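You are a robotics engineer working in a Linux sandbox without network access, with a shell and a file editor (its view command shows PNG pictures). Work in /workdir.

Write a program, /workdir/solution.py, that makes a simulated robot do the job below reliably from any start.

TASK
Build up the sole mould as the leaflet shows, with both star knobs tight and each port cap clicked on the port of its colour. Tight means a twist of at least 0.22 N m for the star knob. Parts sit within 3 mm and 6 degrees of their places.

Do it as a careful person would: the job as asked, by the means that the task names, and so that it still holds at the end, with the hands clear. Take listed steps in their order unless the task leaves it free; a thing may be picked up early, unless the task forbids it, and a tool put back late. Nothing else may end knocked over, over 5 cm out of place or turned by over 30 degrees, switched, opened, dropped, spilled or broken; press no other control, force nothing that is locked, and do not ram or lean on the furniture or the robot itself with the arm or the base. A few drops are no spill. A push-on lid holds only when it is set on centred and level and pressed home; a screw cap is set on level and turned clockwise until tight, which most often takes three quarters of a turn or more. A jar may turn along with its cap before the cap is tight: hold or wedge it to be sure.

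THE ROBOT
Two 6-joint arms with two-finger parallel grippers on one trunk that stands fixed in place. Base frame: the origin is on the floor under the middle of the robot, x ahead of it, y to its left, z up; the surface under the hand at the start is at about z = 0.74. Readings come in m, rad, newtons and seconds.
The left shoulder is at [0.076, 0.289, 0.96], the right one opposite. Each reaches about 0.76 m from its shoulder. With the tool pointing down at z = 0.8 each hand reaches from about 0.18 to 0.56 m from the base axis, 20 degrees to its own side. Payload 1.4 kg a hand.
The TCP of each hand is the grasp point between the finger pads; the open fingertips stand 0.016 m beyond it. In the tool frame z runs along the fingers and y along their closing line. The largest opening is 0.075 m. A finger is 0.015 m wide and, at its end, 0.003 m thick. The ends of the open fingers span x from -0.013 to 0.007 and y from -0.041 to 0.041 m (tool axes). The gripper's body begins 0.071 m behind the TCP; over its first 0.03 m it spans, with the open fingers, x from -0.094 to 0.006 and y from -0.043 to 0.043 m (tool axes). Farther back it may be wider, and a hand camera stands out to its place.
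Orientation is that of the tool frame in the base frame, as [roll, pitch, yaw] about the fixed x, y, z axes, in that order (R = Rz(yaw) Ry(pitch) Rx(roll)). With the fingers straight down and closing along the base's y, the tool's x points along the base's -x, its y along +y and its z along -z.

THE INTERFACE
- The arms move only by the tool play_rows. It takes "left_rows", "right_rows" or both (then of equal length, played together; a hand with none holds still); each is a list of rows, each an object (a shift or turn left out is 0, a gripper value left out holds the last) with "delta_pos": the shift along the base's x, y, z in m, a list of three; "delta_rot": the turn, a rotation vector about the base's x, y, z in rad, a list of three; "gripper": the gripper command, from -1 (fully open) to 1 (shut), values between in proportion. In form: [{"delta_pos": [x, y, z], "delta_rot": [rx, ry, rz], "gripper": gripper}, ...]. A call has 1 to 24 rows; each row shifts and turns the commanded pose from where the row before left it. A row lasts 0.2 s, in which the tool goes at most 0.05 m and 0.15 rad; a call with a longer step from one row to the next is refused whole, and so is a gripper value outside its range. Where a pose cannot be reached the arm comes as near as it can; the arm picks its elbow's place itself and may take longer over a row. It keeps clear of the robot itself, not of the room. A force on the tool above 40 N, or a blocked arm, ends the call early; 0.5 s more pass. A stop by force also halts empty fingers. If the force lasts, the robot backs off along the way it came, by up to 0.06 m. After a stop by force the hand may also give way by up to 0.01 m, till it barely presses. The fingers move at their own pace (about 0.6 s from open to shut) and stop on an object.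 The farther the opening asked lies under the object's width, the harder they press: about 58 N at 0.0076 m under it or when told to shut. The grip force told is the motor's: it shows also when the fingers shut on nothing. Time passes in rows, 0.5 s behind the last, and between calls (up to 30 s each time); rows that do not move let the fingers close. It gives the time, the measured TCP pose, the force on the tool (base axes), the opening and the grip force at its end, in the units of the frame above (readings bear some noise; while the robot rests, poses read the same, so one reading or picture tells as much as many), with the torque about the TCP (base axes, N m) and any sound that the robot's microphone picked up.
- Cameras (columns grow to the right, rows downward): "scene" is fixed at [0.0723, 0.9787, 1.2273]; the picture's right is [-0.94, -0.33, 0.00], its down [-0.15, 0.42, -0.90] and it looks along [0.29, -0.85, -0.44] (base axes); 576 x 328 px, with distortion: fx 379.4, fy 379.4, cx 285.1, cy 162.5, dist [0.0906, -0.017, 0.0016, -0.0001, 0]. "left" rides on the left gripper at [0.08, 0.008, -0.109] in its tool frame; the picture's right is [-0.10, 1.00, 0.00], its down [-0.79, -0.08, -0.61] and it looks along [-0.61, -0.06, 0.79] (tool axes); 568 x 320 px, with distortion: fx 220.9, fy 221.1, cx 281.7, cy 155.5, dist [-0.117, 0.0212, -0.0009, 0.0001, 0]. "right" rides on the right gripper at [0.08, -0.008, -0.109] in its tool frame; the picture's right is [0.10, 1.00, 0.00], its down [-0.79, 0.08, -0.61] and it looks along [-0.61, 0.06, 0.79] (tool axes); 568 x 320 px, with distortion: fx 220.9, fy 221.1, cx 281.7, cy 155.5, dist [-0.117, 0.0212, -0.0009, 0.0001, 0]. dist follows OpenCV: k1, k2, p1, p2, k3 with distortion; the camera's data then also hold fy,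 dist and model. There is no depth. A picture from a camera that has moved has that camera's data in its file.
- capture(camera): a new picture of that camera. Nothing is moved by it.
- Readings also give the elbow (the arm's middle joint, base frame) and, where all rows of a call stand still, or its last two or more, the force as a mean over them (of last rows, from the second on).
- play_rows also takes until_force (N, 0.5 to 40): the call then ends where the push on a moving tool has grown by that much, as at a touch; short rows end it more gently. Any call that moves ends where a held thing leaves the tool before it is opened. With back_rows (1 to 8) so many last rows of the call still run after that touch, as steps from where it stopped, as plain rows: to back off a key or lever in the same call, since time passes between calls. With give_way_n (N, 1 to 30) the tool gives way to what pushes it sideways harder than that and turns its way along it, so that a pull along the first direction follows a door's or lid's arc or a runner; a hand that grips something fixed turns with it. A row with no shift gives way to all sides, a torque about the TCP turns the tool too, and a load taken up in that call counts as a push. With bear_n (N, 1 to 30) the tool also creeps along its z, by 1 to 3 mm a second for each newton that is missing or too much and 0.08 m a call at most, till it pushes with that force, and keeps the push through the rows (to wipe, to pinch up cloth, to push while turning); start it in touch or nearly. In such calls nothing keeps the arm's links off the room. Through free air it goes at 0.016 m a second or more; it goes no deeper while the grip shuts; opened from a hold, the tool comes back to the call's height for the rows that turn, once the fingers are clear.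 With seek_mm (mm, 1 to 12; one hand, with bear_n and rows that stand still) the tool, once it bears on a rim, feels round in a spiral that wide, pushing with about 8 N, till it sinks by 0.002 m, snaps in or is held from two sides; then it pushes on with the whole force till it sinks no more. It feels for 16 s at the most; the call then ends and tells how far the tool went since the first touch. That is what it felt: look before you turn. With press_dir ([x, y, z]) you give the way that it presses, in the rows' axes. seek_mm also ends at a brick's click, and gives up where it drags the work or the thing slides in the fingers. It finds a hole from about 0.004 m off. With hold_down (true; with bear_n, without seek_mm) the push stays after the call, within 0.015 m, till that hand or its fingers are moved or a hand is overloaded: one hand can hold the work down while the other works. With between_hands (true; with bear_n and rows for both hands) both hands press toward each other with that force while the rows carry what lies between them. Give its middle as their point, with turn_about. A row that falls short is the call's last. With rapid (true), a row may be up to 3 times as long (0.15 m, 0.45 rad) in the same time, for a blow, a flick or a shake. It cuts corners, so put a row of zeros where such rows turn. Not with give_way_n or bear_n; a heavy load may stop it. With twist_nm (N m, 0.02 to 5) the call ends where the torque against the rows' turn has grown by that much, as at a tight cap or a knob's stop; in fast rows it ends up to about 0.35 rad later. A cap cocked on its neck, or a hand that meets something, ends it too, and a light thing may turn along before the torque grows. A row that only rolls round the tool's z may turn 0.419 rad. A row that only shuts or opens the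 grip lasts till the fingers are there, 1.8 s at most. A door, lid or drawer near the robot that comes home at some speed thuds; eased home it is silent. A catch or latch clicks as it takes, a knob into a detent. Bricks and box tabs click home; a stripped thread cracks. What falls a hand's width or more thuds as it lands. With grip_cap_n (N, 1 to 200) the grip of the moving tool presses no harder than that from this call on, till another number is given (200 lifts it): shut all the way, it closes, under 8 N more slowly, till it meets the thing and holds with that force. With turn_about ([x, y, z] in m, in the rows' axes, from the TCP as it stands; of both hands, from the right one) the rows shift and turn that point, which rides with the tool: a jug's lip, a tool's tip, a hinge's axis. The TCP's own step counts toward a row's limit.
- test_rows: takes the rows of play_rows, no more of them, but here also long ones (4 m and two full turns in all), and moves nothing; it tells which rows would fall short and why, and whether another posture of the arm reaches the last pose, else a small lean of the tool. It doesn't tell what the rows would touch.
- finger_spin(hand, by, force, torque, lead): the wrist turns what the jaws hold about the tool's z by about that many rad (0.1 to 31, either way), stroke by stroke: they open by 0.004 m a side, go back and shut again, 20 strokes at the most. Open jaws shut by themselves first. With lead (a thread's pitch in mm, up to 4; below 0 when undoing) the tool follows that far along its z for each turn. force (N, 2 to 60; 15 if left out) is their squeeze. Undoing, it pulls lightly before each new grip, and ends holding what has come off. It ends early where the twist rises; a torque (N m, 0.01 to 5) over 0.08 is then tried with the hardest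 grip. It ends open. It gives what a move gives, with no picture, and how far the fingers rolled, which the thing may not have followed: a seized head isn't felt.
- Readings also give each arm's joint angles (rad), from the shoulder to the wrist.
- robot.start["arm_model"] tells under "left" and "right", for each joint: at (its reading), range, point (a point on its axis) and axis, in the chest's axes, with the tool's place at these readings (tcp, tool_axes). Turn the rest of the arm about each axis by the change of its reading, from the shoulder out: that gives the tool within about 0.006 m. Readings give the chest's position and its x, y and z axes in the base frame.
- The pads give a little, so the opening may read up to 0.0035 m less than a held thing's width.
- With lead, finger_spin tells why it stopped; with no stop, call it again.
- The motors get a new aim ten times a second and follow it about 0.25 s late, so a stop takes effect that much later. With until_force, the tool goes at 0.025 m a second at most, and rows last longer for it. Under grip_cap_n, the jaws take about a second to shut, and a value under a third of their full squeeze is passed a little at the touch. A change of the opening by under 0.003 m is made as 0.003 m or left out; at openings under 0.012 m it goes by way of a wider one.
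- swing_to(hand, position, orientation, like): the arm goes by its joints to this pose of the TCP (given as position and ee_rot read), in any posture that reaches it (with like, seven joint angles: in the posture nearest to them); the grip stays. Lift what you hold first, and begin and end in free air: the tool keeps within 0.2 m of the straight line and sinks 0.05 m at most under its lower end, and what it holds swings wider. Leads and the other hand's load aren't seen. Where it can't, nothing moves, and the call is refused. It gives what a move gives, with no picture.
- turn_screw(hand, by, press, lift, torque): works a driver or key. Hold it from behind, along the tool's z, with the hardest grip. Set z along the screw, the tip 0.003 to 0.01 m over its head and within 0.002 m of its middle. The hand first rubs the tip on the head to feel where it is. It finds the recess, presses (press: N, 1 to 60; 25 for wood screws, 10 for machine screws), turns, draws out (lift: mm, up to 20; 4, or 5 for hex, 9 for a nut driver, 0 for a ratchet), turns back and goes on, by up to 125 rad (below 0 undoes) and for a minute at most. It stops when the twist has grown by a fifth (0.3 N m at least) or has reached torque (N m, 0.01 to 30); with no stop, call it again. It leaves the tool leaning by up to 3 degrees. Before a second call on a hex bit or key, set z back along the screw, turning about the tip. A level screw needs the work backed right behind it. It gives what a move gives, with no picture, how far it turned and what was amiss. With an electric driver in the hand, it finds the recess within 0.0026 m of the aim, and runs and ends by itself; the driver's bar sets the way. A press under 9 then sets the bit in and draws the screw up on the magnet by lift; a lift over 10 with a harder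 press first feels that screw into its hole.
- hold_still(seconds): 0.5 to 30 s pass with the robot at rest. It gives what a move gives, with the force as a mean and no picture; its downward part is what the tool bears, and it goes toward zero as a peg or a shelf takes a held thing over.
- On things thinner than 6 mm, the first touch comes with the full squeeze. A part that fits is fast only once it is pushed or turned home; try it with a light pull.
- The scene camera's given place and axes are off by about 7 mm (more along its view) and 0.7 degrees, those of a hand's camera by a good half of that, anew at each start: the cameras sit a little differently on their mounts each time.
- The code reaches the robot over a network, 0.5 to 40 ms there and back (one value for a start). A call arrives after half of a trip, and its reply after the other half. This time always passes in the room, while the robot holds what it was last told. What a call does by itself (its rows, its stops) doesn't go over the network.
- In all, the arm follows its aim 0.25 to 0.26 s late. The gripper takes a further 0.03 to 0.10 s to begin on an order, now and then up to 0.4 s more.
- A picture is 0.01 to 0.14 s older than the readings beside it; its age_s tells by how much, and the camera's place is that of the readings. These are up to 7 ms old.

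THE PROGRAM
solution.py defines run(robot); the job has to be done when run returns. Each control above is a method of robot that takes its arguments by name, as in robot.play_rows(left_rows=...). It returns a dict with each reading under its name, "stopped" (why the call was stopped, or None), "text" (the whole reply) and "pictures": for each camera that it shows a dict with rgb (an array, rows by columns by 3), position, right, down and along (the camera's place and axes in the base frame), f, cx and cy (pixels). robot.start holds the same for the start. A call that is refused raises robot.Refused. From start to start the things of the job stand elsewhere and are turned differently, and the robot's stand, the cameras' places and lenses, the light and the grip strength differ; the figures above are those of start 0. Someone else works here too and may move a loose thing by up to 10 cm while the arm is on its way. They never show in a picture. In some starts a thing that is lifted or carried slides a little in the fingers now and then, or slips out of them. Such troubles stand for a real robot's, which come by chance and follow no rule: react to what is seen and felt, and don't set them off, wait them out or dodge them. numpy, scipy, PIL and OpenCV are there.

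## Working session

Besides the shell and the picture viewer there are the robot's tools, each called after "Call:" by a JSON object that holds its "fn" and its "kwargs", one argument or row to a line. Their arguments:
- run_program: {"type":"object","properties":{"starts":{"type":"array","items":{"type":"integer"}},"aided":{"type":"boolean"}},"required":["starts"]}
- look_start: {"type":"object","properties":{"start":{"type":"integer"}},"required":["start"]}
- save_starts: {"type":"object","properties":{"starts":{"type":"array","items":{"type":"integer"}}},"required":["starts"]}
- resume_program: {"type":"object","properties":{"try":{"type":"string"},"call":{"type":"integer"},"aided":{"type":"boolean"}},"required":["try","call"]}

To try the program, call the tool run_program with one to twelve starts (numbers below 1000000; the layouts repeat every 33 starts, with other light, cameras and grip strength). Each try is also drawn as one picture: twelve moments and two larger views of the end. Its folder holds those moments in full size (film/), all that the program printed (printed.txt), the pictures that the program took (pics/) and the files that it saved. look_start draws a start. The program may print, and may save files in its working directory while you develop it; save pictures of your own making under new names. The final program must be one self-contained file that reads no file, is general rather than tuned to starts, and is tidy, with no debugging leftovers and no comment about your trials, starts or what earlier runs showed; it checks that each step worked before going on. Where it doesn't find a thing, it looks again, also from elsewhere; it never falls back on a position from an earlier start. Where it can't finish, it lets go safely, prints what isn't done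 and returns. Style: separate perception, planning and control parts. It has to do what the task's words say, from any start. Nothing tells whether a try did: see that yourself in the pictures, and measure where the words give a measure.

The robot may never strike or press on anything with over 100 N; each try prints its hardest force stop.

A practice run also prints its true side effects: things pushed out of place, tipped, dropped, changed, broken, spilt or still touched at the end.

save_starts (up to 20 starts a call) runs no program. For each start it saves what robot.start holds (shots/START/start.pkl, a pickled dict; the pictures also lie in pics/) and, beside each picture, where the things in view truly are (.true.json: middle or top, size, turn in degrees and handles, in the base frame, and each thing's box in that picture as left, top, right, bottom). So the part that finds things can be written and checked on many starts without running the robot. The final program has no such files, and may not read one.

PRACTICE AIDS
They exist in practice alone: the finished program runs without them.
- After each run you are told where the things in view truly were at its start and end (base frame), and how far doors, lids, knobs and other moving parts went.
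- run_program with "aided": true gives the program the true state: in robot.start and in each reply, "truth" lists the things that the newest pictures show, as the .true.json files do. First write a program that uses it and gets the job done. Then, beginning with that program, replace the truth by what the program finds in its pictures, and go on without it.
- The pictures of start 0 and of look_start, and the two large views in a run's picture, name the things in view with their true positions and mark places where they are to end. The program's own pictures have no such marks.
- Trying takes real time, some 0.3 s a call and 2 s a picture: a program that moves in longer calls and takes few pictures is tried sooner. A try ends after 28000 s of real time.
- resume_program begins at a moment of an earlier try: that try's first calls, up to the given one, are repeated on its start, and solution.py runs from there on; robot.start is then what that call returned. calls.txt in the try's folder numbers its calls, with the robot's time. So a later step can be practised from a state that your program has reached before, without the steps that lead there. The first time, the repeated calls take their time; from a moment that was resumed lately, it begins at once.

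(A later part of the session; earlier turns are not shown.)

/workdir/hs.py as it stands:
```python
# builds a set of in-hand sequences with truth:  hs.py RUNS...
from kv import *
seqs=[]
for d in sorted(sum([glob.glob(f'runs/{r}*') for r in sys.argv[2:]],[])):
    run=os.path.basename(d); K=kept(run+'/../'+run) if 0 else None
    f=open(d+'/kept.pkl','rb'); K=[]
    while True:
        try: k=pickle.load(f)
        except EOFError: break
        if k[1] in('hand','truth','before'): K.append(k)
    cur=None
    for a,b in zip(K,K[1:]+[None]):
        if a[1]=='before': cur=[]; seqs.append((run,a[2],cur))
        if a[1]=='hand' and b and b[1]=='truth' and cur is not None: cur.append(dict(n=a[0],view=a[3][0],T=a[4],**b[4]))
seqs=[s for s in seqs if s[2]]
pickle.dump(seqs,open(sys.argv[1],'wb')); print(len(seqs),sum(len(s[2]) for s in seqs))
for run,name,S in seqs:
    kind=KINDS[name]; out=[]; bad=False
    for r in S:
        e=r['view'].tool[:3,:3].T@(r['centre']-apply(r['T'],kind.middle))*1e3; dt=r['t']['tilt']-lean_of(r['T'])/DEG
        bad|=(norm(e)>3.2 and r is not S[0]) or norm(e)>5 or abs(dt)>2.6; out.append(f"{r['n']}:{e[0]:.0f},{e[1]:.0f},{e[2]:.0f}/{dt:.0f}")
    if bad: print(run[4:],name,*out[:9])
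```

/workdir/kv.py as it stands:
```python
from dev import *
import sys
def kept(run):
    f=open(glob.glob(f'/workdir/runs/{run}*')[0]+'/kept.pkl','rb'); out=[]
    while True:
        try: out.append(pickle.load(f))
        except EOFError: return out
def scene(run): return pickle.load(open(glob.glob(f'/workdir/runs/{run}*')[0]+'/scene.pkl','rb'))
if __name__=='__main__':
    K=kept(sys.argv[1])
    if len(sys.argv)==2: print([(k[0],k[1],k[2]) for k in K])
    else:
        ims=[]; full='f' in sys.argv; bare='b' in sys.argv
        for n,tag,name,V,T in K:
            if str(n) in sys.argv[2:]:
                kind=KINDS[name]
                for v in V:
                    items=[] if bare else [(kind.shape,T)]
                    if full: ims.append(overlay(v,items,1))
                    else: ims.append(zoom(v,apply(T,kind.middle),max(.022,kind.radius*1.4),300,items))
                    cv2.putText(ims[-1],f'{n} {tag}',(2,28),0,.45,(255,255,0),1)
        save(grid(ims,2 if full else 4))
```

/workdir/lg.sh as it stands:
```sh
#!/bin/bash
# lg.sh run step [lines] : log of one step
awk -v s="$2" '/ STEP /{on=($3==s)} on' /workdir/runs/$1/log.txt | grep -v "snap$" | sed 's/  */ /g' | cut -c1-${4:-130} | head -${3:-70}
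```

```bash
cd /workdir && ./lg.sh 026_start9 6 60 | grep -v "lower 0" | head -44; ./lg.sh 026_start10 17 40 ; ./lg.sh 026_start12 11 12; grep missing runs/026*/log.txt; grep -h "heard" runs/026*/texts.txt | sed 's/.*heard/heard/' | sort | uniq -c
```

```text
[397] STEP 6 pin t 536.1
[403] inspect pin ['0.85', '0.89'] paint 0.98 ends 0.0 lean 0 [ 1.3 1.5 -0. ]
[403] pin left cost 0.2 tilt 7 touch [0. 0. 3.]
[405] before 0.67 paint 0.95 [ 0.5 -0.6 0. 0. 0. 0. ]
[409] at grasp [-0.5 -0. -0.6 -0.1 -0.1 0. ]
[410] width 0.0086 0.01
[412] in hand 0.92 p0.97 e0.0 [-0.5 -0. -0.1 -0.2 0.3 -0.1] base [-0.2 -0.3 0.7 0.1 0.1 0. ]
[412] true-est (tool axes) [-0.5 -1.6 -1.7] tilt 1 est 0.7
[415] in hand 0.33 p0.96 e0.0 [-0.1 -0. -0.1 -0. 0.2 -0. ] base [-0.7 1.1 -0.1 0. 0.1 0. ]
[415] true-est (tool axes) [ 1.2 0.3 -2. ] tilt 1 est 0.9
[417] in hand 0.75 p0.96 e0.0 [-0.1 0. -0. 0. -0.2 0. ] base [-0.4 0.2 -0.4 -0.1 0.1 -0. ]
[417] true-est (tool axes) [ 1.5 0.4 -2.6] tilt 0 est 0.3
[420] over seat [-0.1 0.2 2.5 0. 0.1 0. ]
[423] lower 2 N [ 1.2 -0.3 13. 0.4 -0.1 0.1] -7.2
[424] lower 4 N [ 1.1 -0.3 12.5 0.1 -0.2 -0.1] -9.9
[424] fitted False 12.5
[427] in hand 0.67 p0.96 e0.0 [ 0. 0.1 0.1 0.1 -0.2 0. ] base [-0.1 -0.3 0.3 -0.1 0. -0. ]
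[427] true-est (tool axes) [ 1.6 0.6 -1.3] tilt 0 est 0.2
[431] over seat [ 0.4 -0.2 3.1 -0.1 -0.1 0. ]
[434] lower 2 N [ 0.3 0.5 11.9 0.6 -0.2 0. ] -6.8
[435] lower 4 N [ 0.4 0.3 11.1 0.5 -0.2 0.1] -9.4
[435] fitted True 11.1
[439] on seat 1 0.27 paint 0.75 ends 0.0 height 14.4
[444] on seat 3 0.25 paint 0.64 ends 0.0 height 0.7
[448] inspect pin ['0.15', '0.26'] paint 0.63 ends 0.0 lean 0 [ 0.7 -0.5 -0.3]
[460] inspect pin ['0.43', '0.20'] paint 0.66 ends 0.0 lean 90 [-4.9 8.8 1. ]
[462] inspect pin ['0.41', '0.13'] paint 0.77 ends 0.0 lean 90 [-5.1 9.2 0.5]
[465] inspect pin ['0.36', '0.10'] paint 0.80 ends 0.0 lean 90 [-5.3 9.2 0.5]
[477] inspect pin ['0.42'] paint 0.30 ends 0.0 lean 90 [-2.5 0.6 -0. ]
[537] inspect pin ['0.32', '0.31'] paint 0.69 ends 0.0 lean 90 [-0.7 0.6 0.1]
[598] inspect pin ['0.34', '0.08'] paint 0.00 ends 0.0 lean 90 [ 6.8 -11.2 0.2]
[598] Traceback (most recent call last):
 File "/workdir/devrun.py", line 64, in full
 try: stage()
 ~~~~~^^
 File "/workdir/sol.py", line 2328, in build
 parts = [self.install(step) for step in steps]
 ~~~~~~~~~~~~^^^^^^
 File "/workdir/devrun.py", line 46, in install
 p=Job.install(s,step); s.truly(step.kind); return p
 File "/workdir/sol.py", line 2267, in install
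 self.locate(part)
 ~~~~~~~~~~~^^^^^^
 File "/workdir/sol.py", line 2079, in locate
[1017] STEP 17 blue cap t 1361.9
[1022] inspect blue cap ['0.79', '0.75'] paint 0.90 ends 0.3 lean 87 [-1.9 -0.2 -0.5]
[1025] inspect blue cap ['0.83', '0.83'] paint 0.93 ends 1.1 lean 90 [-2. 0.2 0.2]
[1025] no way to take the blue cap to its seat
[1029] inspect blue cap ['0.84', '0.82'] paint 0.89 ends 0.8 lean 90 [ 0.2 -0.1 -0. ]
[1029] no way to take the blue cap to its seat
[1033] inspect blue cap ['0.87', '0.86'] paint 0.89 ends 0.8 lean 90 [-0.1 0.7 -0.1]
[1033] no way to take the blue cap to its seat
[1037] inspect blue cap ['0.84', '0.84'] paint 0.90 ends 0.9 lean 90 [ 0.1 0.1 -0. ]
[1037] no way to take the blue cap to its seat
[1041] inspect blue cap ['0.86', '0.85'] paint 0.89 ends 0.8 lean 90 [ 0. -0.7 0.1]
[1041] no way to take the blue cap to its seat
[1045] inspect blue cap ['0.79', '0.79'] paint 0.90 ends 0.5 lean 90 [ 0. 0. -0.2]
[1047] inspect blue cap ['0.75', '0.73'] paint 0.90 ends 0.0 lean 90 [ 0. 0.1 -0.1]
[1049] inspect blue cap ['0.78', '0.76'] paint 0.93 ends 0.9 lean 90 [-0.2 0.2 -0.2]
[1049] no way to take the blue cap to its seat
[1053] inspect blue cap ['0.87', '0.88'] paint 0.94 ends 0.7 lean 90 [0.2 0.6 0.3]
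[1055] inspect blue cap ['0.77', '0.78'] paint 0.94 ends 0.1 lean 89 [0.1 0.6 0.4]
[1057] inspect blue cap ['0.82', '0.84'] paint 0.95 ends 0.8 lean 89 [0. 0.5 0.1]
[1057] no way to take the blue cap to its seat
[1061] inspect blue cap ['0.86', '0.87'] paint 0.93 ends 0.9 lean 89 [ 0.2 -0.3 0.1]
[1061] no way to take the blue cap to its seat
[1065] inspect blue cap ['0.82', '0.71'] paint 0.98 ends 0.1 lean 90 [ 0.5 -1.2 0.5]
[1067] inspect blue cap ['0.82', '0.85'] paint 0.95 ends 0.5 lean 88 [ 0.2 -1. 0.4]
[1070] inspect blue cap ['0.88', '0.79'] paint 0.96 ends 1.3 lean 90 [ 0.2 -1. 0.5]
[1070] no way to take the blue cap to its seat
[1074] inspect blue cap ['0.86', '0.86'] paint 0.94 ends 0.5 lean 90 [-0.4 0.4 0.6]
[1076] inspect blue cap ['0.69', '0.75'] paint 0.95 ends 1.2 lean 96 [-0.4 0.3 0.9]
[1076] no way to take the blue cap to its seat
[1080] inspect blue cap ['0.86', '0.68'] paint 0.93 ends 0.0 lean 90 [-0.2 0.3 -0.8]
[1082] inspect blue cap ['0.89', '0.65'] paint 0.95 ends 0.8 lean 90 [-0.1 0.1 -0.8]
[1082] no way to take the blue cap to its seat
[1086] inspect blue cap ['0.84', '0.84'] paint 0.97 ends 0.5 lean 90 [ 0.5 -0.3 -0.6]
[1088] inspect blue cap ['0.80', '0.82'] paint 0.96 ends 0.2 lean 89 [ 0.4 -0.2 -0.7]
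[1090] inspect blue cap ['0.87', '0.84'] paint 0.97 ends 1.4 lean 87 [ 0.5 -0.2 -1. ]
[1090] no way to take the blue cap to its seat
[1090] Traceback (most recent call last):
 File "/workdir/devrun.py", line 64, in full
 try: stage()
 ~~~~~^^
[496] STEP 11 sprue t 617.0
[556] inspect sprue ['0.48'] paint 0.98 ends 0.0 lean 18 [-3. 1.2 -0.5]
[558] inspect sprue ['0.46'] paint 0.87 ends 0.0 lean 90 [-2.3 2.7 1. ]
[561] inspect sprue ['0.40'] paint 0.76 ends 0.0 lean 90 [-1.8 4.4 1.2]
[567] inspect sprue [] None
[572] inspect sprue [] None
[577] inspect sprue ['0.36'] paint 0.12 ends 0.0 lean 90 [ 8.5 -6.1 17. ]
[638] inspect sprue ['0.44', '0.44'] paint 0.94 ends 0.0 lean 93 [ 0.4 0. -0.1]
[641] inspect sprue ['0.43', '0.39'] paint 0.97 ends 0.0 lean 163 [-1. 0.7 5.1]
[644] inspect sprue ['0.44', '0.39'] paint 0.93 ends 0.0 lean 88 [2.4 3.5 1.1]
[644] Traceback (most recent call last):
 File "/workdir/devrun.py", line 64, in full
runs/026_start12/log.txt:[55] missing sprue
runs/026_start14/log.txt:[55] missing red cap
runs/026_start7/log.txt:[55] missing blue cap
      3 heard: snap
      1 heard: thud
```

```bash
cd /workdir && sed -i 's/    run=os.path.basename(d);.*/    run=d[5:]/' hs.py && OMP_NUM_THREADS=1 python hs.py hs1.pkl 026; python kv.py 026_start12 556 561 638 && cp v/a.png v/b.png; python kv.py 026_start9 415 435 439 444 462 537; python - <<'EOF'
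import cv2,numpy as np
a=cv2.imread('/workdir/v/a.png');b=cv2.imread('/workdir/v/b.png');cv2.imwrite('/workdir/v/a.png',cv2.resize(np.vstack([a,b]),None,fx=.7,fy=.7,interpolation=cv2.INTER_AREA))
EOF
```

```text
111 366
start10 red cap 961:-2,1,1/-2 964:2,-2,-1/-2
start11 pin 195:-2,0,-0/-2 198:9,-0,-11/2 200:7,-0,-11/4
start11 pin 267:-5,0,1/-5 269:-5,-1,-1/5
start11 outer ring 364:1,-2,-1/-1 367:-0,0,-1/1 369:0,-1,-1/1 379:-0,-0,-0/4 389:1,-1,-1/4 399:1,-1,-1/4 415:1,-0,-3/2 440:1,0,-2/1 464:2,-0,-3/9
start11 inner ring 658:-0,-2,-2/-2 660:-0,-0,-2/-1 662:0,-0,-2/0 673:-0,-1,-2/2 685:0,-1,-3/1 697:-0,-0,-2/1 718:1,-2,-3/2
start12 waist 117:2,1,0/1 120:-2,-3,-0/-1
start12 pin 325:4,-1,-1/0 327:3,0,-2/1 329:2,-0,-2/-1
start12 pin 359:2,-1,-3/-0 361:-0,-0,-1/-0 363:0,0,-1/3
start13 toe 168:2,1,-0/-2 171:-1,-0,-3/1 173:-0,0,-2/3 184:-0,1,-1/3
start13 pin 331:5,-0,-11/-9 333:4,-0,-12/11 335:5,-0,-12/10
start14 inner ring 445:-1,3,-2/-0 448:-1,-1,-2/0 450:-1,1,-1/0 470:2,-0,1/13
start14 sprue 575:-2,-11,1/0 577:2,1,-0/0
start14 blue cap 1129:-2,-1,-2/-3 1131:-3,0,-0/-3
start14 blue cap 1153:-2,-3,-1/-1 1156:2,1,-0/1 1158:4,2,0/-0
start7 pin 316:2,-3,-1/-0 318:2,1,-1/0 320:2,1,-2/0 331:3,0,-1/-0
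start7 inner ring 447:-0,2,-1/-1 450:2,-1,-3/-1 452:3,-1,-3/2 463:2,-0,-3/1 475:3,0,-3/1 486:3,-1,-2/1
start8 outer ring 440:-3,-4,-1/-1 442:-1,-1,-4/-0 444:1,2,-1/1
start9 pin 334:-2,-1,-3/-2 337:-1,0,-2/0 339:6,-0,-11/-8
```

View /workdir/v/a.png

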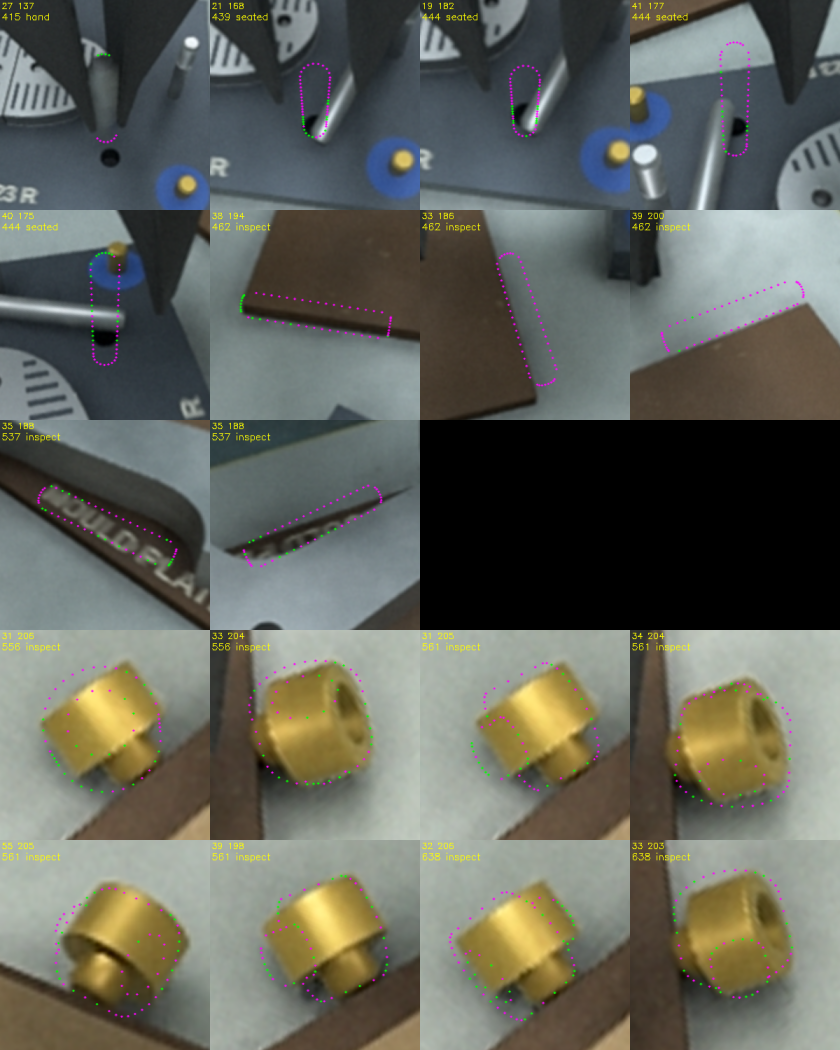

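```bash
cd /workdir && grep "thud" runs/026*/texts.txt | cut -c1-250; grep -h "slipped\|no longer\|missed\|stuck\|gone\|does not\|stopped" runs/026*/log.txt | cut -c1-120; cat runs/026*/texts.txt | sed 's/.*| //' | sed 's/[0-9.-]\+/#/g' | sort | uniq -c | sort -rn | cut -c1-200 | head; grep -h "stroke.*True\|^\[[0-9]*\] knob [01]\|pull\|push" runs/026_start1[04]/log.txt | cut -c1-110
```

```text
runs/026_start11/texts.txt:407 play_rows [('left_rows', 13)] None F[0.3, -1.4, 19.7] M[0.33, 0.23, 0.06] w0.0275 | heard: thud
    raise Trouble(f'the {part.name} does not go onto its seat')
sol.Trouble: the blue cap does not go onto its seat
[242] the pin is no longer there
[355] the pin is no longer there
[471] the part has slipped out
[103] the part has slipped out
   4817 
      8 stopped in row # (left hand): the torque grew by the amount asked; the commanded pose is now the measured one
      3 heard: snap
      2 stopped in row # (left hand): the held thing left the tool; the commanded pose is now the measured one
      1 left hand out of reach, approached as far as the arm can: row # (row #: joint # at its end (# is at the shoulder); short by # m and # rad)
      1 heard: thud
[683]     pull 0.2534442153322436 4.289201026335448 [-5.2, 1.4, -5.4]
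[718]     pull 0.5507227177528051 4.2820028361762414 [-0.6, -0.4, -3.0]
[897]   stroke 119 True 0.0329 -0.13
[900] knob 0 True 0.5
[923]   stroke 99 True 0.0329 0.23
[926] knob 1 True 0.7
[932]   stroke 3 True 0.0326 -0.49
[935] knob 0 True 0.5
[941]   stroke 1 True 0.0322 0.16
[944] knob 1 True 0.7
[1005]     push 6 False [-4.0, 0.1, 6.7] [ 0.1  1.8 -0.2  0.1  0.   0.2]
[1006]     push 10 False [-6.4, 0.9, 11.0] [-0.6  1.2 -0.5  0.1  0.5  0. ]
[1007]     push 14 False [-1.7, -0.1, 13.1] [-0.9  1.2 -0.8  0.2  0.7  0.2]
[1008]     push 18 False [-0.6, 0.3, 17.5] [-1.5  1.2 -1.   0.2  0.6  0.1]
[1009]     push 22 False [-1.2, 0.5, 21.5] [-1.9  1.9 -1.8  0.4  0.9  0.1]
[1010]     push 26 False [1.3, -0.1, 25.8] [-4.1  2.4 -3.3  0.3  0.9 -0. ]
[1011]     push 30 True [0.6, 0.2, 28.6] [-5.6  2.3 -6.2  0.4  1.2  0.1]
[764]     pull 1.206120932891519 1.4591518888011146 [1.1, 0.2, -4.2]
[804]     pull 0.1575643593682008 4.801375408005946 [6.8, -0.8, -5.1]
[995]   stroke 123 True 0.033 0.02
[998] knob 0 True 0.5
[1022]   stroke 93 True 0.033 0.14
[1025] knob 1 True 0.7
[1033]   stroke 2 True 0.0327 -0.2
[1036] knob 0 True 0.5
[1044]   stroke 0 True 0.033 0.05
[1047] knob 1 True 0.7
[1097]     push 6 False [2.2, -0.6, 7.2] [-0.4 -0.8 -1.6 -0.1  0.4 -0.1]
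[1098]     push 10 False [-0.8, 0.2, 9.1] [-1.5 -1.9 -3.1 -0.6  0.6  0. ]
[1099]     push 14 False [0.7, 0.0, 13.9] [-2.3 -2.4 -4.4 -0.8  0.8 -0.1]
[1100]     push 18 False [1.0, -0.4, 17.1] [-3.3 -2.8 -5.6 -1.3  0.9 -0.2]
[1101]     push 22 True [1.3, 0.1, 18.6] [-4.3 -4.3 -8.4 -1.7  1.  -0.3]
[1171]     push 6 False [7.1, -1.7, 7.2] [ 2.5  0.3  2.4 -0.2 -0.1  0. ]
[1172]     push 10 False [1.0, -1.0, 12.0] [ 1.4 -0.3  1.8 -0.2 -0.4 -0. ]
[1173]     push 14 False [1.3, -1.3, 15.6] [ 0.8  0.1  1.7 -0.2 -0.3  0. ]
[1174]     push 18 True [-2.6, 0.1, 17.0] [ 0.1 -0.1  0.5 -0.2  0.3 -0. ]
```

```bash
cd /workdir && grep -l "slipped" runs/026*/log.txt; for f in $(grep -l "slipped" runs/026*/log.txt); do grep -B7 -A14 "slipped" $f | sed 's/  */ /g' | cut -c1-120; echo; done; grep -h "left the tool" runs/026*/texts.txt | cut -c1-200
```

```text
runs/026_start14/log.txt
runs/026_start8/log.txt
[464] lower 8 N [-1.5 -0.4 13.1 0. 0.2 0.3] -11.6
[465] lower 12 N [-1.7 -0.1 11.7 -0.1 0.3 0.4] -14.8
[466] lower 12 N [-1.8 -0.2 11.2 -0.1 0.2 0.2] -15.3
[467] lower 16 N [-2.2 -0.5 10.2 -0.1 0.4 0.2] -20.0
[467] fitted False 10.2
[470] in hand 0.41 p0.88 e0.0 [ 0.2 -0.4 0. -0.1 -0.1 -0.8] base [-0.5 0.2 0.1 0. 0. 0. ]
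[470] true-est (tool axes) [ 1.8 -0.1 1.4] tilt 16 est 2.5
[471] the part has slipped out
[484] inspect inner ring ['0.19'] paint 0.59 ends 0.0 lean 13 [-11.1 -4.3 8.7]
[497] inspect inner ring ['0.90'] paint 0.96 ends 0.0 lean 13 [ 0.5 -0.5 0.4]
[497] inner ring left cost 0.8 tilt 13 touch [ 0. 0. 11.]
[499] before 0.78 paint 0.99 [ 0.2 -0.4 -0.2 -0. 0. -0.1]
[503] at grasp [ 0.5 -0.1 0.6 -0.3 0.1 0.1]
[504] width 0.0285 0.03
[506] in hand 0.86 p0.97 e0.0 [ 0.1 -0.6 0.3 -0.2 -1.1 0.9] base [-0. 0. -0.1 0. -0. -0. ]
[506] true-est (tool axes) [ 0.1 -0.5 -1.8] tilt 13 est 13.9
[508] in hand 0.77 p0.95 e0.0 [ 0. -0. 0.1 0. -0.1 -0. ] base [-0.1 0.1 -0.3 -0. 0.1 0.1]
[508] true-est (tool axes) [ 0.8 0.1 -2. ] tilt 1 est 1.4
[510] in hand 0.81 p0.93 e0.0 [-0.1 -0. -0. 0.1 0.1 0. ] base [ 0.2 -0.4 -0.4 -0. 0. 0. ]
[510] true-est (tool axes) [ 0.7 0.3 -2. ] tilt 1 est 0.1
[513] over seat [-0.2 0. 2.4 -0.2 0.2 0. ]
[514] lower 0 N [ 0.8 0.4 38.8 0.2 -0.2 -0. ] -0.8

[93] inspect waist ['0.93', '0.93'] paint 0.80 ends 0.0 lean 0 [0.6 0.4 0.5]
[93] waist left cost 2.7 tilt 23 touch [ 3. 0. 13.]
[96] before 0.89 paint 0.91 [ 0.3 -0.6 0.4 -0.3 0.2 -0.1]
[99] at grasp [ 0.4 0. -1. 0. 0.1 0.1]
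[100] width 0.0526 0.052000000000000005
[102] in hand 0.98 p0.46 e0.0 [-1.2 -0.1 -0.4 0.3 -0.2 0.2] base None
[102] true-est (tool axes) [ 0.8 1.4 -0.1] tilt 2 est 2.3
[103] the part has slipped out
[117] inspect waist ['0.96', '0.96'] paint 0.79 ends 0.0 lean 0 [-0.2 -0.1 0.3]
[117] waist right cost 4.3 tilt 0 touch [ 0. 0. 11.]
[119] before 0.93 paint 0.83 [ 0.3 -0.3 -0.3 -0.1 0.1 -0. ]
[123] at grasp [-0. -0. -0.3 -0. -0.1 -0. ]
[124] width 0.0491 0.049
[126] in hand 0.97 p0.83 e0.0 [-0.4 0.1 -0.7 -0.3 -0.5 -0.2] base [ 0. 0.3 0.5 0.1 0. -0. ]
[126] true-est (tool axes) [-2.1 0.1 0.6] tilt 1 est 0.2
[128] in hand 0.98 p0.52 e0.0 [ 0.1 0. -0.3 -0.1 -0.5 -0.2] base [-0.3 0.4 -0.4 -0. 0.1 0.1]
[128] true-est (tool axes) [ 1.6 -1.1 -0.5] tilt 1 est 1.5
[130] lower 0 N [ 0.2 -0.6 0.1 0.1 -0.1 0. ] -0.8
[131] lower 0 N [ 0.2 -0.6 -0. 0.1 -0.1 0. ] -2.0
[139] inspect waist ['0.93', '0.93'] paint 0.81 ends 0.0 lean 0 [-0. 0.6 -0.1]
[139] waist left cost 0.7 tilt 0 touch [ 0. 0. 13.]
[142] before 0.93 paint 0.76 [ 0. -0.2 -0.2 -0.1 0.1 -0. ]

471 play_rows [('left_rows', 1)] stopped in row 1 (left hand): the held thing left the tool; the commanded pose is now the measured one F[-2.8, -0.2, 1.5] M[0.04, -0.04, 0.02] w0.0 | stopped in row 1 
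103 play_rows [('left_rows', 23)] stopped in row 5 (left hand): the held thing left the tool; the commanded pose is now the measured one F[-0.1, 0.4, 0.4] M[-0.03, 0.01, 0.0] w0.0 | stopped in row 5 (
```

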